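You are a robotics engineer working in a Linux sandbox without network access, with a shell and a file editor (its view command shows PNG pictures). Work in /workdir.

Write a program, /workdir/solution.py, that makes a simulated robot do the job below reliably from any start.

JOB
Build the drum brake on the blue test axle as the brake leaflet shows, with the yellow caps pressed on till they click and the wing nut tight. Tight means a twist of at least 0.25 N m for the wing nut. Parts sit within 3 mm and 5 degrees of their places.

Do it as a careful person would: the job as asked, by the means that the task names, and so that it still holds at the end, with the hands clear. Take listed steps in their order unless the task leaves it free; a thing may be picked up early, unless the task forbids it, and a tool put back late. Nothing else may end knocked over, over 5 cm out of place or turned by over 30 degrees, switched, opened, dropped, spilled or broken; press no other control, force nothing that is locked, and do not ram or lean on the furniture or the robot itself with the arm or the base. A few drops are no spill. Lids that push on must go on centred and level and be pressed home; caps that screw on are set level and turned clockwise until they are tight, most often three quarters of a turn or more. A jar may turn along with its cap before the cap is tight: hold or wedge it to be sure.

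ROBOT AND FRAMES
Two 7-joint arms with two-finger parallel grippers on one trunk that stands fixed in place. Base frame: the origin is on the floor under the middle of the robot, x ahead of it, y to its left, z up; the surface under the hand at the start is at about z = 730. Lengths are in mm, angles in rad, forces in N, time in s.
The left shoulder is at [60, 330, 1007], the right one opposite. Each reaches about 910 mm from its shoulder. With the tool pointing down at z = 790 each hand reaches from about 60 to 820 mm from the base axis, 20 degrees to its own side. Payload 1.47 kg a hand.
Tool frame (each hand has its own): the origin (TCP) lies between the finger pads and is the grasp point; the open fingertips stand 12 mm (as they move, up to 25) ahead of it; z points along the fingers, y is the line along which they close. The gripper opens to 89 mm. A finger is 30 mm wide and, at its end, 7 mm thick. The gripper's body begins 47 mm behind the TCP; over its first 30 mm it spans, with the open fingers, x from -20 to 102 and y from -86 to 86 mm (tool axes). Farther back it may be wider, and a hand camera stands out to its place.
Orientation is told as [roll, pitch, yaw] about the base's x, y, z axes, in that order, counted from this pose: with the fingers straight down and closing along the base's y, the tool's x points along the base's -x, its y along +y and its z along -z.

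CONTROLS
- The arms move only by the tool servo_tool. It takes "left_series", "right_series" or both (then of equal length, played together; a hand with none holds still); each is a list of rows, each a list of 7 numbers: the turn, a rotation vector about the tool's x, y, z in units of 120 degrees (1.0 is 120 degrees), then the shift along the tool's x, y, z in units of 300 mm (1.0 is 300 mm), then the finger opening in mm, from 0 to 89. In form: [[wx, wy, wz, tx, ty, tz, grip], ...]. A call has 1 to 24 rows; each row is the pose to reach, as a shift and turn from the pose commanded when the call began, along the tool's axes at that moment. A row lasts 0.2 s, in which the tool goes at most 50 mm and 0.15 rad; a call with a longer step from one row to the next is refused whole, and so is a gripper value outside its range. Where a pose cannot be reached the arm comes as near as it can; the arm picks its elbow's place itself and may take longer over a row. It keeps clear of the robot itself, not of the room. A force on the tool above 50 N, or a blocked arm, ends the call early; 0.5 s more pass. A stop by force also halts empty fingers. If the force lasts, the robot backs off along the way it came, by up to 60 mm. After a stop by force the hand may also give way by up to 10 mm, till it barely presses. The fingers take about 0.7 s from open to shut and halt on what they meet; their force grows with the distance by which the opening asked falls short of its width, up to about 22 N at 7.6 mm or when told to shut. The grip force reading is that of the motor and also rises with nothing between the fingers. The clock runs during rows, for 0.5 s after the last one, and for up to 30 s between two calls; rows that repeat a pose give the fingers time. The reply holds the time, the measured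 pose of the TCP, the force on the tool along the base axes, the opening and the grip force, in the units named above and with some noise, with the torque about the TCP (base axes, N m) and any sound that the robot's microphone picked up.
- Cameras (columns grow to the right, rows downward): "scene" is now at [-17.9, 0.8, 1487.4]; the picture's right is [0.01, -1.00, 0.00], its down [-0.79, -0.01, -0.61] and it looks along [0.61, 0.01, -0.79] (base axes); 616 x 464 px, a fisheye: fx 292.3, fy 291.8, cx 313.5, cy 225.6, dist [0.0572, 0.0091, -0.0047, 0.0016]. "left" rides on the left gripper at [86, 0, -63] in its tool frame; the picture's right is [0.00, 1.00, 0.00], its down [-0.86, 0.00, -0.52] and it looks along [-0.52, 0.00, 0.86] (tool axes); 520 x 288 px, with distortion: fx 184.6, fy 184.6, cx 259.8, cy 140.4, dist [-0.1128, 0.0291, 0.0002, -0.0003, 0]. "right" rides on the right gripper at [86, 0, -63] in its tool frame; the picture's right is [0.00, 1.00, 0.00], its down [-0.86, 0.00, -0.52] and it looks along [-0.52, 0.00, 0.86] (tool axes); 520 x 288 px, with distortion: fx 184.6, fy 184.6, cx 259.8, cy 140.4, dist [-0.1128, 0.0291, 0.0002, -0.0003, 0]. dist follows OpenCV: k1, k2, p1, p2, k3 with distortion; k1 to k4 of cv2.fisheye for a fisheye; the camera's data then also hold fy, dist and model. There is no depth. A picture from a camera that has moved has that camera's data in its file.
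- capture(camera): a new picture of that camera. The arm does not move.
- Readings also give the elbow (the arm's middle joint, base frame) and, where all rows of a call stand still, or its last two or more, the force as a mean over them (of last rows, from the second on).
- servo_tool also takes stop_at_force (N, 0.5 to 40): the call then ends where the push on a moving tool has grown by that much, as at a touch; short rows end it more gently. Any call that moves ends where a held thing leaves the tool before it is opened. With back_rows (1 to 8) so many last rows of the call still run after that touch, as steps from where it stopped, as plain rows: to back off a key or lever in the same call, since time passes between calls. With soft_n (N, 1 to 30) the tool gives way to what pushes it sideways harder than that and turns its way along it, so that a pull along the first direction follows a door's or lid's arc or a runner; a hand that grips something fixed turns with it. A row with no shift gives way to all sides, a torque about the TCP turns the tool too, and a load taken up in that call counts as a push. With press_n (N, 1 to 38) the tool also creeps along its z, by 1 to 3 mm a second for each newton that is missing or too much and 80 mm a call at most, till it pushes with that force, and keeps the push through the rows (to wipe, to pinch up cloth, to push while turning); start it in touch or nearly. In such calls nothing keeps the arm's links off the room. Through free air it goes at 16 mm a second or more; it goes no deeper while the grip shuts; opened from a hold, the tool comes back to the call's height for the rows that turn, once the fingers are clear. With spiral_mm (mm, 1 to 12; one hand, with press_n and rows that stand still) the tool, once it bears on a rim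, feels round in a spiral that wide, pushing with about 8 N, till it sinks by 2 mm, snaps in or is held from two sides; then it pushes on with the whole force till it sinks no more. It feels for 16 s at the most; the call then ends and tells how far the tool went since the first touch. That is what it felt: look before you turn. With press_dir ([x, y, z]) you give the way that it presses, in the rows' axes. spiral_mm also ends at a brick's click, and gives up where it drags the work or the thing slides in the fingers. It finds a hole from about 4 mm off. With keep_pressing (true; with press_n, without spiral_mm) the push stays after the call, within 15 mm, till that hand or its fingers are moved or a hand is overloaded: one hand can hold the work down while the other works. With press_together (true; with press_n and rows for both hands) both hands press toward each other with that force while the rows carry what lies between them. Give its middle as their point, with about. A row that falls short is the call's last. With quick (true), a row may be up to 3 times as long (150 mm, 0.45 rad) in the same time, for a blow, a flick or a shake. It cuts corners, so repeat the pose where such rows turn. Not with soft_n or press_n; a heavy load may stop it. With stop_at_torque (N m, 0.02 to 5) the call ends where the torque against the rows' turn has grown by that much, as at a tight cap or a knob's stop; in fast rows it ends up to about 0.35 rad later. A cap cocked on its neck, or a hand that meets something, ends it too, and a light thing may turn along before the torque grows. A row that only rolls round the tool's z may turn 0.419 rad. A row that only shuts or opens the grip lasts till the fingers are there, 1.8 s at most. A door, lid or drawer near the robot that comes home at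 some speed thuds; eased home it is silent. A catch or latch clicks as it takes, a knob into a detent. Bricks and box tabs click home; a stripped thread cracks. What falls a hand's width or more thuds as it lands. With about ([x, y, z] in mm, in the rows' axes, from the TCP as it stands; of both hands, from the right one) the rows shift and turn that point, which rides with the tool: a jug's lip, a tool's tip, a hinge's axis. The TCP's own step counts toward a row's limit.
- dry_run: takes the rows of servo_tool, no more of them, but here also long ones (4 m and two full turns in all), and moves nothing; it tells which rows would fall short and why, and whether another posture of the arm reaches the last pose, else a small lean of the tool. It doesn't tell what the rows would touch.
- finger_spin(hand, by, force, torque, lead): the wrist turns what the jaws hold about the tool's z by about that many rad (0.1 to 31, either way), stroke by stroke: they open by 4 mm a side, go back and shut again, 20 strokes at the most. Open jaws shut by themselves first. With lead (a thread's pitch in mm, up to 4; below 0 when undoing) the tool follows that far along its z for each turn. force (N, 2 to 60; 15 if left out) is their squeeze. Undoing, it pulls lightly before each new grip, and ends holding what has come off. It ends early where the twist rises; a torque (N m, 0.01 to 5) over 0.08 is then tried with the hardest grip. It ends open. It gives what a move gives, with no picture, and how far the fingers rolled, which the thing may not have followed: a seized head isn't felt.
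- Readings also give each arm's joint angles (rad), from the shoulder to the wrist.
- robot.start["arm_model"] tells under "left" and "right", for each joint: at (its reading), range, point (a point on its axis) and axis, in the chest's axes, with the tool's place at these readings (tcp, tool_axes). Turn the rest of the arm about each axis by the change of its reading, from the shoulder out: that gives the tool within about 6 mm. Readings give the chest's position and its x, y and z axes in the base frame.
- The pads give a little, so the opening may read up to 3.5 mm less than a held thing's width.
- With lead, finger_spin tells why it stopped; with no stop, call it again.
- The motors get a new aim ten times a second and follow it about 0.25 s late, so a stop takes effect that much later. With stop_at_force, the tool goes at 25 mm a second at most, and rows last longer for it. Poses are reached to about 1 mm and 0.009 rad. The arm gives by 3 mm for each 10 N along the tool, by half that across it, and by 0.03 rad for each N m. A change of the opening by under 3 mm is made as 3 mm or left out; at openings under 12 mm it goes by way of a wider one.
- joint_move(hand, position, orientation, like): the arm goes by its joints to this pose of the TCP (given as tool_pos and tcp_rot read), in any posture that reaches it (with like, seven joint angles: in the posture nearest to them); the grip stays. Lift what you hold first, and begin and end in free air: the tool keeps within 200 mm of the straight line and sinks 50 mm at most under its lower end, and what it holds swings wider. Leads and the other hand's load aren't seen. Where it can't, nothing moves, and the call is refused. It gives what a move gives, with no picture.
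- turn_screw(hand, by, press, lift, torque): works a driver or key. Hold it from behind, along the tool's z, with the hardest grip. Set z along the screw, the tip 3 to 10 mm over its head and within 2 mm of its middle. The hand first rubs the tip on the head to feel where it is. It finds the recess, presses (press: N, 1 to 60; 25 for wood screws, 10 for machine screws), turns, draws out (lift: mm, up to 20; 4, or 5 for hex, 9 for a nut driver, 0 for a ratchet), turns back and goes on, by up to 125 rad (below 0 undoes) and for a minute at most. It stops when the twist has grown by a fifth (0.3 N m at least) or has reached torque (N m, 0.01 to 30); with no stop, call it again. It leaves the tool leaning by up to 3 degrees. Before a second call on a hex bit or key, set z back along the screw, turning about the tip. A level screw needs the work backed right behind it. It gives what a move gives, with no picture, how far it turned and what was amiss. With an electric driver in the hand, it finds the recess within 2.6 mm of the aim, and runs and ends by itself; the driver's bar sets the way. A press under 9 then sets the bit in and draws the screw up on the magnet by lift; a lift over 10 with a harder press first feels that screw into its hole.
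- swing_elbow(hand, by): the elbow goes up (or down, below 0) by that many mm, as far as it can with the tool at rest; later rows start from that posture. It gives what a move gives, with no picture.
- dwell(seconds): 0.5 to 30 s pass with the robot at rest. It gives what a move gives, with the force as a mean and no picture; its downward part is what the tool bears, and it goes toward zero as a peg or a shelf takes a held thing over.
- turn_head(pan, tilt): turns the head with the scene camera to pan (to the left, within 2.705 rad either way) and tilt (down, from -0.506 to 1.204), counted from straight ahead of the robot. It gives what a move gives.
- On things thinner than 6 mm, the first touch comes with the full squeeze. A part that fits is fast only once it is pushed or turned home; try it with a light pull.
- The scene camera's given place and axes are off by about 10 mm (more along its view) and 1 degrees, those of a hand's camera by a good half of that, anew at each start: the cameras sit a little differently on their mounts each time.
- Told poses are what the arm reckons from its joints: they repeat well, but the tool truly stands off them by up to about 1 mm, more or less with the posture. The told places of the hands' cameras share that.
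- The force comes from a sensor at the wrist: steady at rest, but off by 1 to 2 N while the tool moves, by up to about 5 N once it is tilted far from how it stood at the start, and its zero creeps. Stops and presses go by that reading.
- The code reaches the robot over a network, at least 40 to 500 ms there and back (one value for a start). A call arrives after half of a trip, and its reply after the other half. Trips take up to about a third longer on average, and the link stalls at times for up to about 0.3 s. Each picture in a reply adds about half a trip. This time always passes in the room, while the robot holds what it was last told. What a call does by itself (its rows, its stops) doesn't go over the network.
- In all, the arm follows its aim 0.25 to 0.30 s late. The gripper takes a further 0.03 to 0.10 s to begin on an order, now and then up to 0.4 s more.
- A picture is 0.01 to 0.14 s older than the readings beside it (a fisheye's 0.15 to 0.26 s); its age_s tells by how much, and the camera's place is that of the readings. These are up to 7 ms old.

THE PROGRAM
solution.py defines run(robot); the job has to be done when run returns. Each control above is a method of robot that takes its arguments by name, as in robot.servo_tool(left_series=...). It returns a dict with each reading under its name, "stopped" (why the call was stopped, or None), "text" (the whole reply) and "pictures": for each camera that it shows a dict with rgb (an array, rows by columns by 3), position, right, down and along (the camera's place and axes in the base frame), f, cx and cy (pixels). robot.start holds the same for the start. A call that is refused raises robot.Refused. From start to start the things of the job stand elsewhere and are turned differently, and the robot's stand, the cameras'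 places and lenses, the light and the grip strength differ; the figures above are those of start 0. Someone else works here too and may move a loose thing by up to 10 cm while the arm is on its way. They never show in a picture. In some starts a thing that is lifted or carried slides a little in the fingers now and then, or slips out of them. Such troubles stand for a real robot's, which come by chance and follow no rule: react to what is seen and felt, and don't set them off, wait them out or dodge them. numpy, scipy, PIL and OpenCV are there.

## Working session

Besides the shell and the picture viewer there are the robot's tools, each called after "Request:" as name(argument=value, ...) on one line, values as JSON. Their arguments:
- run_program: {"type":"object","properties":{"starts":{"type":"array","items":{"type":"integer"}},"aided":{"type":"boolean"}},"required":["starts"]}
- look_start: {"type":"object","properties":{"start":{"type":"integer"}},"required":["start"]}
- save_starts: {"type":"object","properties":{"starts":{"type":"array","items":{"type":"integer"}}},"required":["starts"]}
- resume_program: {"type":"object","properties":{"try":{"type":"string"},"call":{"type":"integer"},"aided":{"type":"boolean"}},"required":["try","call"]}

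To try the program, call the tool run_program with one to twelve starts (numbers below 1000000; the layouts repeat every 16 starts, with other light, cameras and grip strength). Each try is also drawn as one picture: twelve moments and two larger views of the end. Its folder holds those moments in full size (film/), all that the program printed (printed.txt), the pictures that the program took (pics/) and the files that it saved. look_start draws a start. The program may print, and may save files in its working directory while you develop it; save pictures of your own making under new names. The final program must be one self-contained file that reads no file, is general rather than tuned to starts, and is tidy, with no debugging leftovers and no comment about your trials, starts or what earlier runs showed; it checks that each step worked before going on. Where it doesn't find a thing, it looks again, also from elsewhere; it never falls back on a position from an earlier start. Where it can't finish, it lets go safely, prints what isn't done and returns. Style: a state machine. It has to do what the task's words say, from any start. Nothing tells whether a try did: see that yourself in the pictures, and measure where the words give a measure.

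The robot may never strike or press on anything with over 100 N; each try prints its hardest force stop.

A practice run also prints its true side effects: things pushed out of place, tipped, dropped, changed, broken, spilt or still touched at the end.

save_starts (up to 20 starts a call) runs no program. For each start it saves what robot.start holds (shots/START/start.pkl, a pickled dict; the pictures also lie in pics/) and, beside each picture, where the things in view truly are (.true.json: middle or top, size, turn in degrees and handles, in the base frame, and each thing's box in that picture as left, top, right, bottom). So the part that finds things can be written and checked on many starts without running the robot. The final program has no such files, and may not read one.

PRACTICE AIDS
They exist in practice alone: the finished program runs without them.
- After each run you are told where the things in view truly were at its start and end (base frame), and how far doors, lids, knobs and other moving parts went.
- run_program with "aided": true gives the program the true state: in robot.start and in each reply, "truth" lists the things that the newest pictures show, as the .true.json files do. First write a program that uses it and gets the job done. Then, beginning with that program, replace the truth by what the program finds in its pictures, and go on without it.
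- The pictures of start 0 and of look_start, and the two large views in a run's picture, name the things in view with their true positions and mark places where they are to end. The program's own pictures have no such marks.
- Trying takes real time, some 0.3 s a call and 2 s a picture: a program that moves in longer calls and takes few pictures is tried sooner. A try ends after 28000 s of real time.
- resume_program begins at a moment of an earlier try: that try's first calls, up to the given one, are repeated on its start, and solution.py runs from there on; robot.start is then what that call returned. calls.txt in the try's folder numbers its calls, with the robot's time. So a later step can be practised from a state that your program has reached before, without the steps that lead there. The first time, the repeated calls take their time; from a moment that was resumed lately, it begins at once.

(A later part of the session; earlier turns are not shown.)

```bash
cd /workdir/dev; cat p40_find.py
```

```text
# ---------------------------------------------------------------------------
# The table top, and finding parts on it.
# ---------------------------------------------------------------------------

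def disc(cells):
    return cv2.getStructuringElement(cv2.MORPH_ELLIPSE, (2 * cells + 1,) * 2)


def level_grid(low, high, step):
    return np.dstack(np.meshgrid(*[np.arange(a, b + 0.01, step) for a, b in zip(low, high)], indexing='ij'))


def at_height(xy, z):
    return np.concatenate([xy, np.full((*xy.shape[:-1], 1), z)], -1)


class Ground:
    """A map of the table top, with the leaflet and whatever else stands on it that is no part of the job."""
    CELL = 4.0

    def __init__(self, pictures, axle):
        self.low = axle[:2, 3] - [340, 540]
        self.xy = level_grid(self.low, axle[:2, 3] + [420, 540], self.CELL)
        points = at_height(self.xy, TABLE)
        seen, plain, redness, white = np.zeros((4, *points.shape[:2]))
        for picture in pictures:
            shown = picture.shows(points) & (unit(picture.eye - points)[..., 2] > 0.6)
            red, blue, bright = np.moveaxis(picture.lookup(picture.colours, picture.project(points)), 2, 0)
            wood = shown & (np.hypot(red - 0.03, blue + 0.02) < 0.11) & (bright > -0.9)
            seen += shown
            plain += wood
            redness += wood * red
            white += shown & (np.hypot(red + 0.13, blue - 0.25) < 0.08) & (bright > -0.1)
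        bare = cv2.morphologyEx((plain > 0.25 * seen).astype(np.uint8), cv2.MORPH_OPEN, disc(2))
        self.bare, self.redness = bare.astype(float), bare * redness / np.maximum(plain, 1)
        labels = ndimage.label(bare)[0]
        top = labels == np.bincount(labels[bare > 0]).argmax()
        self.table = cv2.fillConvexPoly(np.zeros_like(bare), cv2.convexHull(np.argwhere(top)[:, ::-1].astype(np.int32)), 1) > 0
        behind = (self.xy[..., 0] > axle[0, 3] + 120) & self.table.any(0)
        solid = (self.table | behind) & (bare == 0) & (np.linalg.norm(self.xy - axle[:2, 3], axis=2) > 112)
        labels = ndimage.label(cv2.morphologyEx(solid.astype(np.uint8), cv2.MORPH_OPEN, disc(2)))[0]
        self.heights = np.zeros(bare.shape)
        for number, box in enumerate(ndimage.find_objects(labels), 1):
            patch = labels == number
            if max(span.stop - span.start for span in box) * self.CELL > 200:
                paper = white[patch].sum() > 0.2 * seen[patch].sum() or not self.table[patch].all() and behind[patch].all()
                ramp = np.minimum(270, 15 + 1.8 * self.CELL * np.cumsum(patch, 0))
                self.heights[patch] = ramp[patch] if paper else 80
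        self.clutter = np.c_[self.xy.reshape(-1, 2), TABLE + self.heights.ravel()][self.heights.ravel() > 0]
        self.clear = ndimage.distance_transform_edt(self.table & (self.heights == 0)) * self.CELL
        self.foreign = ndimage.binary_dilation(self.heights > 0, iterations=2)

    def lookup(self, layer, points):
        cells = np.clip(np.rint((points[..., :2] - self.low) / self.CELL).astype(int), 0, np.array(layer.shape) - 1)
        return layer[cells[..., 0], cells[..., 1]]


def find_board(ground, pictures, others):
    """The parts board is a little redder than the table round it."""
    def mean_over(mask):
        total, count = (cv2.filter2D(layer, -1, mask / mask.sum(), borderType=cv2.BORDER_CONSTANT)
                        for layer in (ground.redness, ground.bare))
        return np.where(count > 0.45, total / np.maximum(count, 0.01), np.nan)

    board, guesses = SHAPES['board'], []
    for yaw in np.radians(np.arange(0, 180, 5)):
        beyond = (np.abs(level_grid((-180, -180), (180, 180), ground.CELL) @ rz(yaw)[:2, :2]) - board.high[:2]).max(2)
        contrast = np.nan_to_num(mean_over((beyond < 0) & (beyond > -30)) - mean_over((beyond > 0) & (beyond < 30)))
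        guesses.append((contrast.max(), pose([*ground.xy.reshape(-1, 2)[contrast.argmax()], TABLE], rz(yaw))))
    guess = max(guesses, key=lambda entry: entry[0])[1]
    views = best_views(pictures, guess[:3, 3], 6)
    found = [fit(board, guess @ pose(R=rz(a)), views, LEVEL * [9, 9, 1, 1, 1, 0.1], others, (7, 5, 4, 3, 2, 1.5)) for a in (0, PI)]
    match, T = max(((edge_match(board, T, views, others)[0], T) for T in found), key=lambda entry: entry[0])
    return T if match > 0.25 else None


def best_views(pictures, point, most):
    """The nearest pictures that show a point."""
    ring = point + 12 * np.array([[0, 0, 0], [1, 0, 0], [-1, 0, 0], [0, 1, 0], [0, -1, 0]])
    return sorted((picture for picture in pictures if picture.shows(ring).all()),
                  key=lambda picture: np.linalg.norm(picture.eye - point))[:most]


@cache
def pixel_rays(size, focal, centre, dist):
    pixels = np.dstack(np.meshgrid(np.arange(size[0]), np.arange(size[1]))).astype(np.float32)
    flat = cv2.undistortPoints(((pixels - centre) / focal).reshape(-1, 1, 2), np.eye(3), np.array(dist))
    return at_height(flat.reshape(pixels.shape), 1).astype(np.float32)


GREYS = [1, 2]
FAMILIES = [GREYS, [3, 4], [5]]
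EDGE_WORTH = 12.0


class Clues:
    """What a picture shows beyond the things that are known."""
    FAR = 4000.0

    def __init__(self, picture, things, ground):
        self.picture = picture
        keys = np.full(picture.rgb.shape[:2], self.FAR * 8, np.float32)
        for shape, T in things:
            points, normals, tones = shape.skin
            world = apply(T, points)
            shown = picture.shows(world) & (((picture.eye - world) * (normals @ T[:3, :3].T)).sum(1) > 0)
            if shown.any():
                distance, own = np.linalg.norm(world[shown] - picture.eye, axis=1), np.full_like(keys, self.FAR * 8)
                np.minimum.at(own, tuple(np.rint(picture.project(world[shown])).astype(int).T[::-1]),
                              (np.rint(distance) * 8 + tones[shown]).astype(np.float32))
                gap = 1.3 * shape.step * picture.focal[0] / np.percentile(distance, 25)
                keys = np.minimum(keys, cv2.erode(own, disc(math.ceil(0.6 * gap))))
        self.depth, labels = keys // 8, keys.astype(int) % 8
        rays = pixel_rays(*map(tuple, (picture.size, picture.focal, picture.centre, picture.dist))) @ picture.camera[:3, :3].T
        floor = picture.eye + rays * ((TABLE - picture.eye[2]) / np.minimum(rays[..., 2:], -0.05))
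        tones, behind = picture.tones.astype(np.float32), self.depth == self.FAR
        usual = np.where(behind & (ground.lookup(ground.clear, floor) < 6), tones[GREYS].max(0), -2)
        present = np.array([cv2.dilate((labels == tone).view(np.uint8), disc(2)) > 0 for tone in range(len(TONES))])
        present[GREYS] |= present[-1] & present[0]
        usual = np.maximum(usual, np.where(present, tones, -2).max(0))
        self.valid = picture.unmasked & ~(behind & ground.lookup(ground.foreign, floor))
        self.maps = np.concatenate([np.clip(tones - usual, -2.5, 2.5), EDGE_WORTH * (picture.contrasts - 0.3)]) * self.valid
        self.maps = self.maps.astype(np.float16)
        best = np.maximum(tones.max(0) - 1, usual + 0.7)
        self.odd = np.dstack([(tones[family].max(0) > best) & self.valid for family in FAMILIES])
        known = np.zeros((BINS, *keys.shape), np.uint8)
        for shape, T in things:
            points, tangents, real = shape.lines(apply(inv(T), picture.eye))
            real &= self.open(apply(T, points), 5)
            pixels, normals, _ = picture.across(T, points[real], tangents[real])
            known[(bin_of(normals), *np.rint(pixels).astype(int).T[::-1])] = 1
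        self.old = np.array([cv2.dilate(layer, disc(2)) for layer in known | np.roll(known, 1, 0) | np.roll(known, -1, 0)]) > 0
        self.maps[len(TONES):][self.old] = 0

    def open(self, points, slack):
        """Which points show in the picture with no known thing before them."""
        picture = self.picture
        return picture.shows(points) & (np.linalg.norm(points - picture.eye, axis=-1)
                                        < picture.lookup(self.depth, picture.project(points)) + slack)

    def scan(self, shape, turns, places):
        """A rough score for each turn of a shape with its middle at each of the places, which lie close together."""
        picture, centre = self.picture, places.mean(0)
        shifts = np.rint(picture.project(places) - picture.project(centre)).astype(int)
        middle = np.rint(picture.project(centre)).astype(int)
        reach = np.abs(picture.project(centre + shape.radius * np.vstack([np.eye(3), -np.eye(3)])) - middle).max()
        half = int(1.5 * reach + np.abs(shifts).max() + 2)
        pixels = middle + level_grid((-half, -half), (half, half), 1).astype(int).swapaxes(0, 1)
        inside = np.clip(pixels, 0, picture.size - 1)
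        window = self.maps[:, inside[..., 1], inside[..., 0]].astype(np.float32)
        window *= picture.lookup(self.depth, pixels) > np.linalg.norm(centre - picture.eye) - shape.radius - 12
        side, scores = 2 * half + 1, []
        for R in turns:
            points, tangents, lengths, spots, tones, areas = shape.aspect((picture.eye - centre) @ R)
            T = pose(centre, R)
            edge, normals, _ = picture.across(T, points, tangents)
            cells = np.rint(np.vstack([edge, picture.project(apply(T, spots))])).astype(int) - middle + half
            index = np.r_[len(TONES) + bin_of(normals), tones] * side * side + cells @ [1, side]
            scores.append(window.take((shifts @ [1, side])[:, None] + index, mode='clip') @ np.float32(np.r_[lengths, areas]))
        return np.array(scores)

    def weigh(self, shape, T):
        """The score of one pose, and the most that it could be."""
        picture, T = self.picture, T @ pose(shape.middle)
        points, tangents, lengths, spots, tones, areas = shape.aspect(apply(inv(T), picture.eye))
        pixels, normals, _ = picture.across(T, points, tangents)
        offset, weight = picture.nearest_edges(pixels, normals, 1.5)
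        u, v = np.clip(np.rint(pixels).astype(int), 0, picture.size - 1).T
        lengths = lengths * (self.open(apply(T, points), 6) & self.valid[v, u] & ~self.old[bin_of(normals), v, u])
        u, v = np.clip(np.rint(picture.project(apply(T, spots))).astype(int), 0, picture.size - 1).T
        areas = areas * (self.open(apply(T, spots), 6) & self.valid[v, u])
        met = lengths @ (weight / (1 + offset ** 4))
        return np.array([EDGE_WORTH * (met - 0.35 * lengths.sum()) + areas @ self.maps[tones, v, u], met, lengths.sum()])


def grounded(shape, T, things):
    """The pose of a part that rests close to a level face, put right down on it."""
    points = apply(T, np.vstack([shape.skin[0], shape.creases[0]]))
    bottom = points[:, 2].min()
    feet, levels = points[points[:, 2] < bottom + 0.4, :2], [TABLE] if bottom < TABLE + 3.5 else []
    for other, at in things:
        faces = apply(at, other.skin[0][other.skin[1] @ at[2, :3] > 0.999])
        faces = faces[(np.abs(faces[:, 2] - bottom) < 3.5) & (np.linalg.norm(faces[:, :2] - feet.mean(0), axis=1) < shape.radius)]
        levels += list(faces[np.linalg.norm(faces[:, None, :2] - feet, axis=2).min(1) < 2.5, 2])
    return shifted(T, UP * (np.median(levels) - bottom)) if levels else T


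class Find(namedtuple('Find', 'score match kind T')):
    @property
    def convincing(self):
        return self.match > 0.42 and self.score > 12 * self.kind.shape.radius


class Finder:
    """Tells where parts lie, from a set of pictures."""
    LEVELS = TABLE + np.array([3, 8, 13, 19, 26, 34, 41, 50, 59, 68, 80, 93])

    def __init__(self, pictures, things, ground):
        self.pictures, self.things, self.ground = pictures, things, ground
        self.known = np.vstack([apply(T, shape.skin[0]) for shape, T in things])
        self.clues = cache(lambda picture: Clues(picture, things, ground))

    def clouds(self, low, high):
        """Clouds of points in a stretch of the table that most views show as something new, each with its tones."""
        xy = level_grid(low, high, 3.0)
        points = np.stack([at_height(xy, z) for z in self.LEVELS], 2)
        under = np.full(xy.shape[:2], TABLE)
        cells = np.rint((self.known[:, :2] - low) / 3).astype(int)
        inside = ((cells >= 0) & (cells < under.shape)).all(1)
        np.maximum.at(under, tuple(cells[inside].T), self.known[inside, 2])
        over = ndimage.binary_dilation(self.ground.table, iterations=6) & ~self.ground.foreign
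        room = self.ground.lookup(over, xy)[..., None] & (self.LEVELS < ndimage.maximum_filter(under, 7)[..., None] + 42)
        seen, odd = np.zeros((*room.shape, 1)), np.zeros((*room.shape, len(FAMILIES)))
        for picture in self.pictures:
            near = room & (np.linalg.norm(xy - picture.eye[:2], axis=2) < 0.95 * (picture.eye[2] - TABLE))[..., None]
            if near.any():
                clues, pixels = self.clues(picture), picture.project(points[near])
                shown = (clues.open(points[near], 3) & picture.lookup(clues.valid, pixels))[:, None]
                seen[near] += shown
                odd[near] += shown & picture.lookup(clues.odd, pixels)
        found = []
        for family, filled in zip(FAMILIES, np.moveaxis((odd >= 2) & (odd > 0.6 * seen), 3, 0)):
            labels = ndimage.label(ndimage.binary_dilation(filled.any(2)))[0]
            found += [(points[filled & (labels == number)[..., None]], family) for number in range(1, labels.max() + 1)]
        return sorted((entry for entry in found if len(entry[0]) >= 8), key=lambda entry: -len(entry[0]))

    def judge(self, kind, T, views):
        score, met, length = sum(self.clues(view).weigh(kind.shape, T) for view in views)
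        return Find(score / len(views), met / max(length, 30), kind, T)

    def refine(self, kind, T, views, reaches=(4, 3, 2, 1.5)):
        """Fits a pose in all ways, then lays the part down level if it rests nearly so."""
        shape = kind.shape
        others = [(other, at) for other, at in self.things
                  if np.linalg.norm(apply(at, other.middle) - apply(T, shape.middle)) < other.radius + shape.radius + 40]
        T = fit(shape, T, views, [3, 3, 3, 0.15, 0.15, 0.15], others, reaches)
        free = self.judge(kind, T, views)
        R = kind.levelled(T[:3, :3])
        if np.abs((shape.skin[0] - shape.middle) @ (R - T[:3, :3]).T).max() > 3.5:
            return free
        T = fit(shape, pose(apply(T, shape.middle) - R @ shape.middle, R), views, [2, 2, 2, 1e-4, 1e-4, 0.1], others, (2, 1.5))
        level = self.judge(kind, T, views)
        return level if level.score > free.score - 0.06 * abs(free.score) else free

    def tip(self, kind, T, views):
        """Tips a rough pose for as long as that fits better, as the part may lean on something."""
        shape = kind.shape
        R, middle = T[:3, :3], apply(T, shape.middle)
        angle = min(0.25, 5 / shape.radius)
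        for _ in range(4):
            turns = [R] + [turn(sign * angle * axis) @ R for axis in np.eye(3) for sign in (-1, 1)]
            places = middle + np.mgrid[-3:3.1:1.5, -3:3.1:1.5, -3:3.1:1.5].reshape(3, -1).T
            scores = sum(self.clues(view).scan(shape, turns, places) for view in views)
            scores[1:] -= 0.02 * abs(scores.max())
            best, place = np.unravel_index(scores.argmax(), scores.shape)
            R, middle = turns[best], places[place]
            if best == 0:
                break
        return pose(middle - R @ shape.middle, R)

    def search(self, kind, low, high, rests, views=None):
        """The best pose for a part whose middle lies between two corners."""
        shape, trials = kind.shape, []
        tiles = np.maximum(1, np.rint((high - low)[:2] / 40)).astype(int)
        size = (high - low)[:2] / tiles
        for tile in np.ndindex(*tiles):
            xy = level_grid(low[:2] + size * tile, low[:2] + size * tile + size, 2.2 + shape.radius / 40).reshape(-1, 2)
            under = self.known[np.linalg.norm(self.known[:, :2] - xy.mean(0), axis=1) < size.max() / 2 + 0.6 * shape.radius, 2]
            for rest in rests:
                turns, depth = kind.headings(rest), kind.depth(rest)
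                floors = np.arange(TABLE, min(under.max(initial=TABLE) + 2, max(high[2] - depth, TABLE + 1)), 4.0)
                floors = floors[floors + depth > min(low[2], floors[-1] + depth - 1)]
                places = np.vstack([at_height(xy, floor + depth) for floor in floors])
                shown = views or best_views(self.pictures, places.mean(0), 4)
                if shown:
                    scores = sum(self.clues(view).scan(shape, turns, places) for view in shown) / len(shown)
                    for k in np.argsort(-scores.max(1))[:3]:
                        trials.append((scores[k].max(), pose(places[scores[k].argmax()] - turns[k] @ shape.middle, turns[k])))
        trials, chosen = sorted(trials, key=lambda trial: -trial[0]), []
        for score, T in trials:
            if len(chosen) < 3 and score > 0.7 * max(trials[0][0], 1) and all(kind.apart(T, other) > 8 for other in chosen):
                chosen.append(T)
        finds = [self.refine(kind, self.tip(kind, T, shown), shown) for T in chosen
                 for shown in [views or best_views(self.pictures, apply(T, shape.middle), 4)] if shown]
        return max(finds, key=lambda find: find.score, default=None)

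    def near(self, kind, T):
        """The best pose for a part that is believed to lie about so."""
        middle, finds = apply(T, kind.shape.middle), [self.refine(kind, T, self.pictures)]
        if kind.shape.radius < 50 or finds[0].match < 0.55:
            finds.append(self.search(kind, middle - 7, middle + 7, kind.rests, self.pictures))
        return max(filter(None, finds), key=lambda find: find.score)

    def explain(self, cloud, kinds):
        """The likeliest part in a cloud.  Small kinds wait while a large one may be in it."""
        low, high = cloud.min(0), cloud.max(0)
        span, finds = np.linalg.norm((high - low)[:2]), []
        kinds = [kind for kind in kinds if span > 0.8 * kind.shape.radius - 8 and len(cloud) > kind.shape.radius ** 2 / 12]
        least = min(span / 4.5, 0.6 * max((kind.shape.radius for kind in kinds), default=0))
        kinds = [kind for kind in kinds if kind.shape.radius > least]
        for rests in (slice(1), slice(1, None)):
            for kind in kinds:
                play = np.maximum((high - low) / 2 - 0.6 * kind.shape.radius, 6 + 0.15 * kind.shape.radius)
                finds.append(self.search(kind, (low + high) / 2 - play, (low + high) / 2 + play, kind.rests[rests]))
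            finds = sorted(filter(None, finds), key=lambda find: -find.score)
            if finds and finds[0].kind.shape.radius > 50 and finds[0].match > 0.55:
                break
        return finds
```

```bash
cd /workdir/dev; cat p50_hand.py p60_plan.py
```

```text
# ---------------------------------------------------------------------------
# One arm with its gripper and camera.
# ---------------------------------------------------------------------------

class Dropped(Exception):
    """The held part has left the fingers."""


class Snag(Exception):
    """A move or a step did not go as planned."""


def lean_of(R):
    """The turn, as a vector, that takes a tool from straight down to where R points it."""
    return unit(np.cross(-UP, R[:, 2])) * math.acos(np.clip(-R[2, 2], -1, 1))


def yaw_of(R):
    return heading(-(turn(-lean_of(R)) @ R)[:, 0])


def rise(T, boxes, points, floor=TABLE):
    """How far boxes in the frame T must go up to be clear above the floor and the points."""
    corners = apply(T, box_corners(boxes)).reshape(-1, 3)
    low, high = corners.min(0), corners.max(0)
    near = (points[:, 2] > low[2] - 25) & ((points[:, :2] > low[:2]) & (points[:, :2] < high[:2])).all(1)
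    local = apply(inv(T), points[near]).astype(np.float32)
    down = np.where(np.abs(T[2, :3]) < 1e-6, 1e-6, -T[2, :3])
    enter, leave = -np.inf, np.inf
    for k in range(3):
        first, last = np.sort(boxes[:, :, k] / down[k], 1).astype(np.float32).T
        start = local[:, k] / np.float32(down[k])
        enter, leave = np.maximum(enter, first[:, None] - start), np.minimum(leave, last[:, None] - start)
    return float(leave[enter < leave].max(initial=max(floor - low[2], -25)))


def grown(boxes, margin):
    return boxes + [[-margin], [margin]]


def between(A, B, step, turn_step=0.14):
    """Poses on the straight way from A to B, without A."""
    shift, spin = B[:3, 3] - A[:3, 3], turn_vector(A[:3, :3].T @ B[:3, :3])
    n = max(1, math.ceil(np.linalg.norm(shift) / step), math.ceil(np.linalg.norm(spin) / turn_step))
    return [pose(A[:3, 3] + shift * k / n, A[:3, :3] @ turn(spin * k / n)) for k in range(1, n + 1)]


class Hand:
    FLANGE, WRIST_OFFSET, ARM = 247.0, 76.0, 649.0

    def __init__(self, robot, side):
        self.robot, self.side = robot, side
        self.sign = 1 if side == 'left' else -1
        self.shoulder = np.array([60.0, 330.0 * self.sign, 1007.0])
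        self.home = pose([300, 430 * self.sign, 1020], rz(rad(70 * self.sign)) @ DOWN)
        self.mount, self.wood, self.axle = np.eye(4), None, None
        self.load = self.grasp = self.load_width = None
        self.refused, self.heard, self.idle = [], '', np.zeros((2, 3))
        self.note(robot.start)
        self.aim, self.opening, self.first_joints = self.at, min(WIDE, self.width), self.joints

    def note(self, reply):
        def reading(name):
            return np.array(reply[f'{self.side}_{name}'], float)

        self.at = pose(reading('tool_pos'), Rotation.from_euler('xyz', reading('tcp_rot')).as_matrix() @ DOWN)
        self.force, self.torque = reading('wrist_force'), reading('ft_torque')
        self.width, self.joints = float(reading('gripper_width')), reading('joint angles')
        self.heard += str(reply.get('heard') or '')

    @property
    def push(self):
        """The force on the tool, beyond what it bore when it last stood in free air."""
        return self.force - self.idle[0]

    @property
    def wrench(self):
        return self.torque - self.idle[1]

    def look(self):
        return Picture(self.robot.capture(camera=self.side)['pictures'][self.side], self)

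    # What the arm can reach.

    def bearing(self, T):
        return heading(T[:3, 3] - self.FLANGE * T[:3, 2] - self.shoulder)

    def wrist_turn(self, T):
        """The last joint's angle: it ends at 0 and at a full turn, where the camera faces the elbow."""
        return (yaw_of(T[:3, :3]) - self.bearing(T)) % (2 * PI)

    def present_turn(self):
        joint = PI + self.sign * self.joints[6]
        return joint + wrap(self.wrist_turn(self.aim) - joint)

    def slack(self, T):
        """How many mm the arm has to spare at a pose; below 0 where it cannot take it."""
        if any(np.linalg.norm(T[:2, 3] - other[:2, 3]) < 25 and np.trace(T[:3, :3].T @ other[:3, :3]) > 2.93
               for other in self.refused):
            return -1.0
        arm = T[:3, 3] - self.FLANGE * T[:3, 2] - self.shoulder
        along = arm @ T[:3, 2]
        stretch = math.hypot(np.linalg.norm(arm - along * T[:3, 2]) - self.WRIST_OFFSET, along)
        fold = math.atan2(np.linalg.norm(np.cross(arm, T[:3, 2])), along)
        return min(self.ARM - 8 - stretch, stretch - 190, arm[0] - 60, 200 * (rad(155) - abs(self.wrist_turn(T) - PI)),
                   200 * (rad(140) - fold), 200 * (fold - rad(25)))

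    # Moves.

    def rows(self, poses):
        """The poses as rows for the robot, with turns that run on smoothly past a half turn."""
        rows, last = [], np.zeros(3)
        for T in poses:
            shift, spin = np.split(untwist(inv(self.aim) @ T), 2)
            last = min(spin, spin - 2 * PI * unit(spin), key=lambda option: np.linalg.norm(option - last))
            rows.append([*map(float, last / rad(120)), *map(float, shift / 300), float(self.opening)])
        return {self.side + '_series': rows}

    def play(self, poses, **options):
        """Goes through the poses; tells whether a stop that was asked for ended it."""
        for first in range(0, len(poses), 24):
            chunk = poses[first:first + 24]
            reply = self.robot.servo_tool(**self.rows(chunk), **options)
            self.note(reply)
            stopped = reply['stopped'] or ''
            self.aim = self.at if stopped else chunk[-1]
            if self.load and ('left the tool' in stopped or self.width < self.load_width / 2):
                raise Dropped
            if stopped and 'asked' not in stopped and 'spiral_mm' not in options:
                raise Snag(stopped)
            if stopped:
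                return True
        return False

    def move(self, T, step=40.0, rest=0, **options):
        return self.play(between(self.aim, T, step) + [T] * rest, **options)

    def move_by(self, shift, step=40.0, **options):
        return self.move(shifted(self.aim, shift), step, **options)

    def settle(self, T, step=15.0, within=0.6):
        """Goes to a pose in free air and corrects what is left over."""
        self.move(T, step, rest=1)
        for _ in range(3):
            error, skew = self.at[:3, 3] - T[:3, 3], turn_vector(self.at[:3, :3] @ T[:3, :3].T)
            if np.linalg.norm(error * [1, 1, 0.5]) < within and np.abs(skew).max() < 0.012:
                break
            if np.linalg.norm(error) > 15 or np.linalg.norm(skew) > 0.1:
                self.aim = self.at
                raise Snag('the arm fell short')
            self.aim = pose(T[:3, 3] + np.where(np.abs(error) > 1.5, 1, 0.7) * error,
                            turn(np.where(np.abs(skew) > 0.009, skew, 0)) @ T[:3, :3])
            self.move(T, step, rest=1)
        self.idle = np.array([self.force, self.torque])

    def relax(self):
        """Goes home by the joints, which also sorts out an awkward posture."""
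        self.note(self.robot.joint_move(hand=self.side, position=self.home[:3, 3].tolist(), like=self.first_joints.tolist(),
                                        orientation=Rotation.from_matrix(self.home[:3, :3] @ DOWN).as_euler('xyz').tolist()))
        self.aim = self.at

    def lower(self, z, step, force):
        """Goes straight down to a height; tells whether something stopped it on the way."""
        return z < self.aim[2, 3] - 0.1 and self.move_by(UP * (z - self.aim[2, 3]), step, rest=1, stop_at_force=force)

    def bear_down(self, force, rows, **options):
        """Presses straight down with a force, for the time of so many rows."""
        self.play([self.aim] * rows, press_n=force, press_dir=(-self.aim[2, :3]).tolist(), **options)
        self.aim = self.at

    def set_fingers(self, opening):
        self.opening = opening
        self.play([self.aim] * 3)

    def boxes(self):
        boxes = [finger_boxes(self.width), BODY_BOXES]
        if self.load:
            points = apply(self.grasp, self.load.shape.skin[0])
            boxes.append([(points.min(0), points.max(0))])
        else:
            boxes.append(finger_boxes(self.opening))
        return np.vstack(boxes)

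    def cruise(self, T, boxes, obstacles):
        """The height at which to pass a place: low with a load, which then has not far to fall."""
        if not self.load:
            return T[2, 3] + max(0, rise(T, boxes, obstacles, TABLE + 40))
        low = shifted(T, UP * (TABLE - T[2, 3]))
        return TABLE + rise(low, boxes, obstacles)

    def route(self, goal, obstacles):
        """Poses that lead up, over the obstacles and down to the goal, with the wrist turning the way it can."""
        start = self.aim
        ends = [np.r_[T[:3, 3], lean_of(T[:3, :3]), self.bearing(T) + wrist]
                for T, wrist in ((start, self.present_turn()), (goal, self.wrist_turn(goal)))]
        way = ends[1] - ends[0]
        step, margin = (28.0, 9.0) if self.load else (42.0, 14.0)
        n = max(1, math.ceil(np.linalg.norm(way[:3]) / step), math.ceil(np.linalg.norm(way[3:]) / 0.13))
        poses = [pose(v[:3], turn(v[3:6]) @ rz(v[6]) @ DOWN) for v in np.linspace(*ends, n + 1)]
        boxes = grown(self.boxes(), margin)
        heights = ndimage.maximum_filter1d([self.cruise(T, boxes, obstacles) for T in poses], 3)
        heights[[0, -1]] = np.maximum(heights[[0, -1]], [start[2, 3], goal[2, 3]])
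        heights = (heights - step * np.abs(np.subtract.outer(range(n + 1), range(n + 1)))).max(1)
        over = [shifted(T, UP * (z - T[2, 3])) for T, z in zip(poses, heights)]
        path = between(start, over[0], step / 2) + [over[0]] if heights[0] > start[2, 3] + 1 else []
        for A, B in zip(over, over[1:]):
            path += between(A, B, 48.0, 0.148)
        return path + ([over[-1]] + between(over[-1], goal, step / 2) if heights[-1] > goal[2, 3] + 1 else [])

    def can_follow(self, path):
        picks = sorted({*np.linspace(0, len(path) - 1, 12).astype(int)})
        return 'short' not in self.robot.dry_run(**self.rows([path[k] for k in picks]))['text']

    def reach(self, goal, obstacles):
        """Goes over the obstacles to the goal; tells whether the arm could."""
        path = self.route(goal, obstacles)
        if not self.can_follow(path):
            self.refused.append(goal)
            return False
        self.play(path + [goal] * 2)
        error = untwist(inv(goal) @ self.at)
        if np.linalg.norm(error[:3]) > 12 or np.linalg.norm(error[3:]) > 0.1:
            self.aim = self.at
            self.refused.append(goal)
            return False
        return True

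    def go(self, goal, obstacles):
        if not self.reach(goal, obstacles):
            raise Snag('out of reach')

    def clear_of(self, T, obstacles, margin):
        """The pose, raised as far as the hand and its load need to be clear."""
        return shifted(T, UP * max(0, rise(T, grown(self.boxes(), margin), obstacles)))

    def sight(self, work, target, distance, obstacles):
        """Pictures of a point in the posture that will work on it, so that the arm's own error drops out."""
        pictures = []
        for direction in ((0.2, -0.34, 1), (-0.2, -0.34, 1), (0, 0.08, 1)):
            for shortening in (1, 0.5, 0):
                ray = LENS[:3, :3] @ unit(shortening * np.array(direction) + (1 - shortening) * np.array([0, 0.08, 1]))
                T = self.clear_of(pose(target - work[:3, :3] @ (LENS[:3, 3] + distance * ray), work[:3, :3]), obstacles, 15)
                if self.slack(T) > -6 and self.reach(T, obstacles):
                    pictures.append(self.look())
                    break
        if not pictures or not self.can_follow([work]):
            self.refused.append(work)
            raise Snag('out of reach')
        return pictures

    def view(self, target, distance, obstacles, stances):
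        """Takes a picture of a point from the cheapest stance that the arm can take, or gives None.

        A stance is a cost, the tool's yaw and its pitch; the pitch STEEP looks straight down."""
        present, boxes, choices = self.present_turn(), grown(self.boxes(), 14.0), []
        for cost, yaw, pitch in stances:
            R = rz(yaw) @ ry(pitch) @ DOWN
            T = pose(target - R @ (LENS[:3, 3] + distance * SIGHT), R)
            slack = self.slack(T)
            if slack > 0:
                choices.append((cost + 0.25 * abs(self.wrist_turn(T) - present) + 0.02 * max(0, 30 - slack), T))
        tries = 0
        for _, T in sorted(choices, key=lambda choice: choice[0]):
            if tries < 8 and self.slack(T) > 0 and rise(T, boxes, obstacles, TABLE + 30) <= 0:
                tries += 1
                if self.reach(T, obstacles):
                    return self.look()
        return None


# ---------------------------------------------------------------------------
# Choosing a grasp that works both where a part lies and where it is to go.
# ---------------------------------------------------------------------------

Grasp = namedtuple('Grasp', 'tool centre width plain cost')
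Plan = namedtuple('Plan', 'cost hand grasp opening twin goal fall release')
MOST_LEAN = rad(62)


@cache
def grasps(kind):
    """All ways to hold a kind of part; tool is the tool's pose in the part's frame."""
    found = []
    for number, (centre, axis, width) in enumerate(kind.grips):
        for y in np.outer((1, -1), axis):
            z = unit(y * y[2] - UP) if abs(y[2]) < 0.99 else np.array([1.0, 0, 0])
            for pitch in np.radians(np.arange(0, 360, 11.25)):
                R = np.column_stack([np.cross(y, z), y, z]) @ ry(pitch)
                found += [Grasp(pose(centre - R @ [offset, 0, fingertip(width) - bite], R), np.array(centre, float), width,
                                number == 0 and offset == 0, 0.06 * abs(offset) + 0.25 * rank + 0.3 * (number and kind.spins in (1, 2) and kind.name != 'plate'))
                          for offset in (0, -6, 6, -11, 11) for rank, bite in enumerate(kind.bites)]
    return found


def hand_boxes(width, opening, margin):
    """The room that the hand takes up while its fingers go from one width to the other."""
    fingers = [finger_boxes(gap) for gap in np.linspace(width, opening, 3)]
    return np.vstack([np.vstack(fingers) + [[-margin, -margin, 0], [margin, margin, 0.2]], grown(BODY_BOXES, margin)])


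def lean(T):
    return math.acos(np.clip(-T[2, 2], -1, 1))


class Planner:
    """Plans for one part, among the points of all other things."""

    def __init__(self, part, hands, obstacles, failed):
        self.part, self.kind, self.hands, self.obstacles, self.failed = part, part.kind, hands, obstacles, failed
        self.own = apply(part.T, part.shape.skin[0])

    def strain(self, hand, T):
        """What a pose costs the arm, or None."""
        slack = min(hand.slack(T), hand.slack(shifted(T, 45 * UP)))
        return None if slack <= 0 or lean(T) > MOST_LEAN else lean(T) + 0.015 * max(0, 40 - slack)

    def opening(self, grasp):
        """How wide the fingers can come down round the part and what that costs, or None."""
        tool, boxes = self.part.T @ grasp.tool, finger_boxes(grasp.width + 1.5)
        local = apply(inv(tool), self.own)[:, None]
        if ((local > boxes[:, 0]) & (local < boxes[:, 1])).all(2).any():
            return None
        for spare, margin, cost in ((14, 4, 0), (9, 2, 0.4), (6, 0.8, 1.0)):
            opening = min(WIDE, grasp.width + spare)
            if (rise(tool, hand_boxes(opening, opening, 0), self.own) <= 0
                    and rise(tool, hand_boxes(grasp.width, opening, margin), self.obstacles) <= 0):
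                return opening, cost
        return None

    def picks(self, worth):
        """The grasps that an arm can take where the part lies, the cheapest first; worth adds to their cost."""
        choices = []
        for grasp in grasps(self.kind):
            tool = self.part.T @ grasp.tool
            if tool[2, 2] < -0.46 and abs(tool[2, 1]) < 0.6:
                lowest = tool[2, 3] + fingertip(grasp.width) * tool[2, 2] - 15 * abs(tool[2, 0])
                extra = worth(grasp) if lowest > TABLE else None
                for hand, bias in self.hands if extra is not None else ():
                    strain = self.strain(hand, tool)
                    if strain is not None:
                        doubt = sum(0.4 * np.allclose(plan.grasp.tool[:3, :3], grasp.tool[:3, :3], atol=0.1) + 0.15
                                    for plan in self.failed if plan.hand is hand)
                        choices.append((grasp.cost + strain + extra + bias + doubt + abs(tool[2, 1]), hand, grasp))
        for cost, hand, grasp in sorted(choices, key=lambda choice: choice[0])[:1500]:
            room = self.opening(grasp)
            if room:
                yield cost + room[1], hand, grasp, room[0]

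    def best(self, worth, finish):
        plans = []
        for number, (cost, hand, grasp, opening) in enumerate(self.picks(worth)):
            plans += [Plan(cost + extra, hand, grasp, opening, *rest) for extra, *rest in finish(hand, grasp)]
            if number > 120 or plans and number > 24:
                break
        return min(plans, key=lambda plan: plan.cost, default=None)

    def to_seat(self, step, seat):
        """A plan that takes the part straight to its seat, or None."""
        kind = self.kind
        twins = [kind.about_middle(R) for R in ([rz(rad(a)) for a in range(0, 360, 15)] if step.name == 'nut' else kind.twins)]

        def worth(grasp):
            least = min(lean(pose(R=flip) @ grasp.tool) for flip in kind.flips)
            return 2 * least if least <= step.lean and (grasp.plain or step.lean > 0.01) else None

        def finish(hand, grasp):
            wrist, choices = hand.wrist_turn(self.part.T @ grasp.tool), []
            for twin in twins:
                tool = seat @ twin @ grasp.tool
                strain, turned = self.strain(hand, tool), hand.wrist_turn(tool)
                if strain is not None and lean(tool) <= step.lean + 0.01:
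                    if step.name != 'nut':
                        choices.append((strain + 0.12 * abs(turned - wrist), twin, tool))
                    elif abs(turned - rad(272)) < rad(20) and all(hand.slack(tool @ pose(R=rz(a))) > 0 for a in (1.5, 3, 4)):
                        choices.append((strain + abs(turned - rad(272)), twin, tool))
            for cost, twin, tool in sorted(choices, key=lambda choice: choice[0])[:8]:
                for spare, margin, extra in ((10, 2, 0), (6, 0.8, 0.4)):
                    release = min(WIDE, grasp.width + spare)
                    fall = max(0, rise(tool, hand_boxes(grasp.width, release, margin), self.obstacles))
                    if fall <= step.fall:
                        yield cost + extra + 0.15 * fall, twin, None, fall, release

        return self.best(worth, finish)

    def to_table(self, spots):
        """A plan that sets the part down on a free spot, as nearly upright as the arm can manage, or None."""
        kind, R = self.kind, self.part.T[:3, :3]
        downs = {tuple(np.round(twin @ -rest[2], 2) + 0.0) for rest in kind.rests for twin in kind.twins}
        targets = []
        for down in map(unit, map(np.array, downs)):
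            swing = turn_vector(resting(R @ down))
            angle, awry = np.linalg.norm(swing), min(math.acos(np.clip(-(flip @ down)[2], -1, 1)) for flip in kind.flips)
            for short in (0, 0.2, 0.4, 0.6):
                if short <= min(angle, kind.topple) and angle - short < rad(100):
                    turned = turn(unit(swing) * (angle - short)) @ R
                    targets.append((3 * awry + 1.5 * short + 0.3 * angle, turned, kind.depth(turned)))
        targets = sorted(targets, key=lambda target: target[0])[:12]

        def options(grasp):
            for cost, turned, depth in targets:
                axes = turned @ grasp.tool[:3, :3]
                if axes[2, 2] < -0.46:
                    tip = (turned[2] @ (grasp.tool[:3, 3] - kind.shape.middle) + fingertip(grasp.width) * axes[2, 2]
                           - 15 * abs(axes[2, 0]) - (grasp.width / 2 + 11) * abs(axes[2, 1]))
                    fall = max(0, 0.5 - tip - depth)
                    if fall < 1 + 12 * kind.topple:
                        yield cost + 0.2 * fall + math.acos(max(-1, min(1, -axes[2, 2]))), turned, depth

        def worth(grasp):
            return min((option[0] for option in options(grasp)), default=None)

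        def finish(hand, grasp):
            wrist, least, choices = hand.wrist_turn(self.part.T @ grasp.tool), worth(grasp), []
            for cost, turned, depth in sorted(options(grasp), key=lambda option: option[0])[:2]:
                for extra, spot in spots:
                    for yaw in np.radians(np.arange(0, 360, 30)):
                        goal = pose(spot + depth * UP - rz(yaw) @ turned @ kind.shape.middle, rz(yaw) @ turned)
                        strain = self.strain(hand, goal @ grasp.tool)
                        if strain is not None:
                            choices.append((cost - least + extra + strain + 0.15 * abs(hand.wrist_turn(goal @ grasp.tool) - wrist), goal))
            release = min(WIDE, grasp.width + 10)
            for cost, goal in sorted(choices, key=lambda choice: choice[0])[:10]:
                boxes = hand_boxes(grasp.width, release, 0)
                fall = max(0, rise(goal @ grasp.tool, boxes, self.obstacles[:0]))
                if fall < 2 + 12 * kind.topple and rise(goal @ grasp.tool, grown(boxes, 5), self.obstacles, TABLE - 99) <= fall:
                    yield cost, np.eye(4), goal, fall, release
                    return

        return self.best(worth, finish)
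```

```bash
cd /workdir/dev; sed -n 1,330p p70_job.py
```

```text
# ---------------------------------------------------------------------------
# The job, as a state machine: each state is a method that returns the next.
# ---------------------------------------------------------------------------

class Part:
    def __init__(self, name):
        self.kind, self.shape = KINDS[name], SHAPES[name]
        self.name, self.T, self.fitted, self.fast = name, None, False, False

    @property
    def middle(self):
        return apply(self.T, self.shape.middle)


def swung(T, side, angle):
    """A shoe's pose after it has swung outward round its anchor pin."""
    return T @ pose(anchor(side)) @ pose(R=rz(side * angle)) @ pose(-anchor(side))


SHOES = {'leading shoe': 1, 'trailing shoe': -1}
PROBES = [np.zeros(3)] + [rz(2 * PI * k / n + r) @ [r, 0, 0] for r, n in ((0.7, 5), (1.4, 9), (2.1, 12)) for k in range(n)]


class Job:
    def __init__(self, robot):
        self.robot = robot
        self.hands = [Hand(robot, 'left'), Hand(robot, 'right')]
        self.hand = None
        self.parts = [Part(step.name) for step in STEPS]
        self.steps = list(STEPS)
        self.axle = self.board = self.ground = None
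        self.part = self.plan = self.seat = self.origin = self.last_seen = None
        self.tries, self.failed = Counter(), []

    def run(self):
        state = self.find_base
        while state:
            try:
                state = state()
            except Dropped:
                state = self.lose
            except (Snag, self.robot.Refused) as snag:
                print(f'{state.__name__}: {snag}')
                state = self.recover if state not in (self.give_up, self.finish) else None

    def again(self, what, most):
        """Counts a try at something in this step; tells whether it is still allowed."""
        self.tries[what] += 1
        return self.tries[what] <= most

    # What is known of the room.

    @property
    def step(self):
        return self.steps[0]

    def fitted(self, name):
        return next(part for part in self.parts if part.fitted and part.name == name)

    def loose(self):
        return [part for part in self.parts if not part.fitted and part.T is not None]

    def things(self, *without):
        known = [(SHAPES['base'], self.axle), (SHAPES['board'], self.board)]
        known += [(part.shape, part.T) for part in self.parts if part not in without]
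        return [(shape, T) for shape, T in known if T is not None]

    def obstacles(self, *without):
        points = [apply(T, points) for shape, T in self.things(*without) for points in (shape.skin[0], shape.creases[0])]
        return np.vstack(points + [self.ground.clutter if self.ground else np.zeros((0, 3))])

    def measure_axle(self, views):
        T = fit(SHAPES['base'], self.axle, views, [1.5, 1.5, 0.5, 1e-4, 1e-4, 0.004], self.things()[1:])
        for part in self.parts:
            if part.fitted:
                part.T = T @ inv(self.axle) @ part.T
        self.axle = T

    def seat_of(self, step):
        if step.carrier == 'axle':
            return self.axle @ pose(step.seat)
        if step.carrier == 'plate':
            return self.fitted('plate').T @ pose(np.subtract(step.seat, STEPS[0].seat))
        ends = [apply(self.fitted(name).T, (34 * side, step.seat[1], 15)) for name, side in SHOES.items()]
        return pose(np.mean(ends, 0), rz(heading(ends[0] - ends[1])))

    def is_seated(self, part):
        """Whether a part lies where the present step wants it, as nearly as pictures can tell."""
        if part.name != self.step.name or part.name in ('cap', 'nut') and not part.fast:
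            return False
        seat = self.seat_of(self.step)
        if part.name == 'nut':
            seat = pose(seat[:3, 3], rz(heading(part.T[:, 0])))
        height = np.clip((apply(seat, part.shape.middle) - part.middle)[2], -1.5, 1.5)
        skew = min(np.linalg.norm(turn_vector((seat[:3, :3] @ twin).T @ part.T[:3, :3])) for twin in part.kind.twins)
        limit = 5.2 if part.name in SHOES else 4.5 if part.fast else 3.2
        return part.kind.apart(shifted(part.T, height * UP), seat) < limit and (part.name != 'cam' or skew < rad(6))

    def free_spots(self, part):
        """A few places on the table with room for a part and the fingers, each with a cost."""
        ground, taken = self.ground, np.zeros(self.ground.clear.shape, bool)
        cells = np.rint((self.obstacles(part)[:, :2] - ground.low) / ground.CELL).astype(int)
        taken[tuple(np.clip(cells, 0, np.array(taken.shape) - 1).T)] = True
        room = np.minimum(ndimage.distance_transform_edt(~taken) * ground.CELL, ground.clear - 25) - part.shape.radius
        to_axle = np.linalg.norm(ground.xy - self.axle[:2, 3], axis=2)
        reach = np.min([np.linalg.norm(ground.xy - hand.shoulder[:2], axis=2) for hand in self.hands], 0)
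        costs = (0.003 * (to_axle + np.linalg.norm(ground.xy - part.middle[:2], axis=2)) + 0.05 * np.maximum(0, 38 - room)
                 + 0.02 * np.maximum(0, reach - 620) + 0.02 * np.maximum(0, 290 - ground.xy[..., 0]))
        costs[(room < 8) | (to_axle < 100 + part.shape.radius)] = np.inf
        spots = []
        while len(spots) < 5 and np.isfinite(costs.min()):
            xy = ground.xy.reshape(-1, 2)[costs.argmin()]
            spots.append((costs.min(), np.r_[xy, TABLE]))
            costs[np.linalg.norm(ground.xy - xy, axis=2) < 90] = np.inf
        return spots

    # Looking.

    def park(self, hand):
        if np.linalg.norm(hand.at[:3, 3] - hand.home[:3, 3]) > 20 and not hand.reach(hand.home, self.obstacles()):
            hand.move(hand.clear_of(shifted(hand.aim, UP * max(0, 960 - hand.aim[2, 3])), self.obstacles(), 20))
            hand.relax()

    def use(self, hand):
        for other in self.hands:
            if other is not hand:
                self.park(other)
        self.hand = hand
        return hand

    def hand_near(self, point):
        return self.use(min(self.hands, key=lambda hand: max(480, np.linalg.norm(point[:2] - hand.shoulder[:2]))
                            - 40 * (hand is self.hand)))

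    def look_round(self, target, distance, count=3, slant=0.42):
        """Pictures of a point from several sides."""
        hand, obstacles, pictures = self.hand_near(target), self.obstacles(), []
        hand.opening = WIDE
        first = yaw_of(hand.aim[:3, :3]) + 0.5 * self.tries['look']
        sides = sorted((first + 2 * PI * k / count for k in range(count)),
                       key=lambda side: (side - heading(target - hand.shoulder)) % (2 * PI))
        for side in sides if hand.present_turn() < PI else sides[::-1]:
            stances = [(abs(off) + 1.5 * abs(lean - slant) + 0.5 * abs(STEEP + way * lean), side + off + PI * (way > 0), STEEP + way * lean)
                       for off in np.radians(np.arange(-90, 91, 15)) for lean in np.arange(0.1, 0.95, 0.16) for way in (-1, 1)]
            pictures.append(hand.view(target, distance, obstacles, stances) or hand.view(target, distance + 50, obstacles, stances))
        return list(filter(None, pictures))

    def look_down(self, hand, targets):
        stances = [(abs(lean) * 5 + 0.7 * abs(math.sin(yaw)), yaw, STEEP + lean)
                   for yaw in np.radians(np.arange(0, 360, 15)) for lean in (-0.42, -0.21, 0, 0.21, 0.42, 0.63)]
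        self.use(hand).opening = WIDE
        return list(filter(None, (hand.view(target, 250, self.obstacles(), stances) for target in targets)))

    def look_over_table(self, hand):
        shift = (0, 45, -45)[self.tries['survey'] % 3]
        grid = [(x, y) for x, row in ((-160, (70, 210, 340)), (0, (340, 210, 70)), (170, (70, 210, 340))) for y in row]
        grid.append((270, 330))
        return self.look_down(hand, [np.r_[self.axle[:2, 3] + [x - abs(shift) / 2, hand.sign * (y + shift) - 15], TABLE + 10]
                                     for x, y in grid])

    def recognise(self, pictures, low, high):
        """Finds the missing parts in a stretch of the table, after checking those believed to be there."""
        for part in self.loose():
            views = best_views(pictures, part.middle, 4)
            if len(views) > 1 and (low < part.middle[:2]).all() and (part.middle[:2] < high).all():
                others = self.things(part)
                T = fit(part.shape, part.T, views, [2, 2, 1, 0.01, 0.01, 0.05], others)
                if edge_match(part.shape, T, views, others)[0] < 0.4:
                    part.T = None
        for smallest in (60, 0, 0):
            missing = [part for part in self.parts if part.T is None and part.shape.radius > smallest]
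            if not missing:
                continue
            finder, finds, before = Finder(pictures, self.things(), self.ground), [], len(missing)
            for cloud, family in finder.clouds(low, high):
                finds += finder.explain(cloud, [kind for kind in KINDS.values() if kind.tone in family
                                                and any(part.kind is kind for part in missing)])[:1]
            for find in sorted(finds, key=lambda find: -find.score):
                part = next((part for part in missing if part.kind is find.kind), None)
                if part and find.convincing:
                    part.T = find.T
                    missing.remove(part)
            if len(missing) == before and not smallest:
                break

    def search_axle(self, part):
        """Looks for a part among those on the axle, where its colour may not give it away."""
        middle = self.axle[:3, 3] + 50 * UP
        views = self.look_round(middle, 170, 4, 0.3)
        self.measure_axle(views)
        find = Finder(views, self.things(part), self.ground).search(part.kind, middle - [75, 75, 50], middle + 75, part.kind.rests)
        print('check axle search', find and (find.score, find.match, find.T[:3, 3]))
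        if find and find.convincing:
            part.T = find.T

    # The states.

    def find_base(self):
        if not self.again('base', 4):
            return self.give_up
        for hand in self.hands:
            self.park(hand)
        if self.tries['base'] > 1:
            self.robot.turn_head(pan=(0, 0.35, -0.35)[self.tries['base'] % 3], tilt=0.9)
        patches = blue_patches(Picture(self.robot.capture(camera='scene')['pictures']['scene']))
        if not patches:
            return self.find_base
        self.axle = patches[0][0]
        return self.survey

    def survey(self):
        """Calibrates both cameras on the base, then maps the table and finds the parts."""
        pictures = []
        for hand in self.hands:
            self.use(hand)
            target, views = self.axle[:3, 3] + 35 * UP, []
            for wrist, pitch, distance in ((40, -15, 200), (90, 5, 170), (135, 30, 190), (180, 10, 165),
                                           (250, -10, 190), (310, 15, 170))[::hand.sign]:
                stances = [(abs(tip) / 10 + abs(off) / 15, heading(target - hand.shoulder) + rad(wrist + off), rad(pitch + tip))
                           for tip in range(-40, 41, 10) for off in range(-30, 31, 15)]
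                views += filter(None, [hand.view(target, distance, self.obstacles(), stances)])
            axle = calibrate(hand, views, self.axle[:3, 3]) if views else None
            if axle is None:
                return self.find_base
            self.axle = axle
            views += self.look_over_table(hand)
            self.axle = fit(SHAPES['base'], axle, best_views(views, axle[:3, 3], 12), LEVEL * [3, 3, 1, 1, 1, 0.03],
                            reaches=(3, 2, 2, 1.5, 1.2, 1.2), calibrate=hand)
            pictures += views
        self.ground = Ground(pictures, self.axle)
        self.board = find_board(self.ground, pictures, self.things())
        self.recognise(pictures, self.axle[:2, 3] - [310, 500], self.axle[:2, 3] + [370, 450])
        self.tries.clear()
        return self.choose

    def in_the_way(self, part):
        """Whether a loose part lies where the plate is to go."""
        points = apply(inv(self.axle) @ part.T, part.shape.skin[0])[:, :2]
        return (self.step.name == 'plate' != part.name
                and min(np.linalg.norm(points, axis=1).min() - 66, np.linalg.norm(points - TORQUE_PIN[:2], axis=1).min() - 10) < 14)

    def choose(self):
        if not self.steps:
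            return self.finish
        if not self.again('choose', 30):
            return self.give_up
        if [step.name for step in self.steps[:2]] == ['spring'] * 2 and not self.tries['shoes']:
            return self.close_shoes
        due = [part for part in self.loose() if part.name == self.step.name]
        due = [part for part in self.loose() if self.in_the_way(part)] or due
        if not due:
            return self.search
        self.part = min(due, key=lambda part: np.linalg.norm(part.middle - self.axle[:3, 3]))
        return self.inspect

    def search(self):
        """Looks for missing parts where one was last seen, then over the whole table."""
        self.tries['look'] += 1
        if self.last_seen is not None:
            near, self.last_seen = np.r_[self.last_seen[:2], TABLE + 20], None
            self.recognise(self.look_round(near, 235, 4, 0.3), near[:2] - 135, near[:2] + 135)
            if self.part.T is None and np.linalg.norm(near - self.axle[:3, 3]) < 140:
                self.search_axle(self.part)
            return self.choose
        if not self.again('survey', 3):
            return self.give_up
        pictures = self.look_round(self.axle[:3, 3] + 40 * UP, 180, 4)
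        for hand in sorted(self.hands, key=lambda hand: hand is not self.hand):
            pictures += self.look_over_table(hand)
        self.recognise(pictures, self.axle[:2, 3] - [310, 500], self.axle[:2, 3] + [370, 450])
        return self.choose

    def inspect(self):
        """Makes sure from close by how the part lies."""
        part = self.part
        views = self.look_round(part.middle, 125 + part.shape.radius)
        if views and np.linalg.norm(part.middle[:2] - self.axle[:2, 3]) < 70:
            self.measure_axle(views)
        find = Finder(views, self.things(part), self.ground).near(part.kind, part.T) if views else None
        if not find or not find.convincing:
            self.last_seen, part.T = part.middle, None
            return self.search
        part.T = find.T
        return self.check if self.is_seated(part) else self.decide

    def decide(self):
        part, hands = self.part, [(hand, 0.25 * (hand is not self.hand)) for hand in self.hands]
        if not self.again('decide', 40):
            return self.give_up
        planner = Planner(part, hands, self.obstacles(part), self.failed)
        self.plan = None if self.in_the_way(part) else planner.to_seat(self.step, self.seat_of(self.step))
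        if self.plan:
            return self.measure_seat
        self.plan = planner.to_table(self.free_spots(part))
        if self.plan:
            return self.pick
        self.tries['look'] += 1
        for hand in self.hands:
            hand.refused.clear()
        return self.inspect if self.again('no grasp', 3) else self.give_up

    def measure_seat(self):
        hand, plan, step = self.use(self.plan.hand), self.plan, self.step
        hand.opening = WIDE
        seat = self.seat_of(step)
        work = shifted(seat @ plan.twin @ plan.grasp.tool, plan.fall * UP)
        target = apply(self.axle, np.array(step.seat) * [0.5, 0.6, 0] + [0, 0, 55])
        views = hand.sight(work, target, 165, self.obstacles())
        self.measure_axle(views)
        if step.carrier != 'axle':
            plate = self.fitted('plate')
            plate.T = fit(plate.shape, plate.T, views, [0.2, 0.2, 0.02, 1e-4, 1e-4, 0.005], self.things(plate), (2, 1.5, 1.2))
        if step.carrier == 'shoes':
            for name in SHOES:
                self.measure_shoe(self.fitted(name), views)
        self.seat = self.seat_of(step)
        return self.pick

    def measure_shoe(self, shoe, views):
        """Finds how far a fitted shoe stands swung out."""
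        side, others = SHOES[shoe.name], self.things(shoe)
        home = self.fitted('plate').T @ pose(5 * UP)
        T = max((swung(home, side, angle) for angle in np.radians(np.arange(-1.5, 7, 0.75))),
                key=lambda T: edge_match(shoe.shape, T, views, others)[0])
        shoe.T = fit(shoe.shape, T, views, [0.1, 0.1, 0.02, 1e-4, 1e-4, 0.01], others, (1.5, 1.2, 1.2), T @ pose(anchor(side)))

    def close_shoes(self):
        """Pinches the toes of the shoes against the cam, so that their posts stand as far apart as a spring's eyes."""
```

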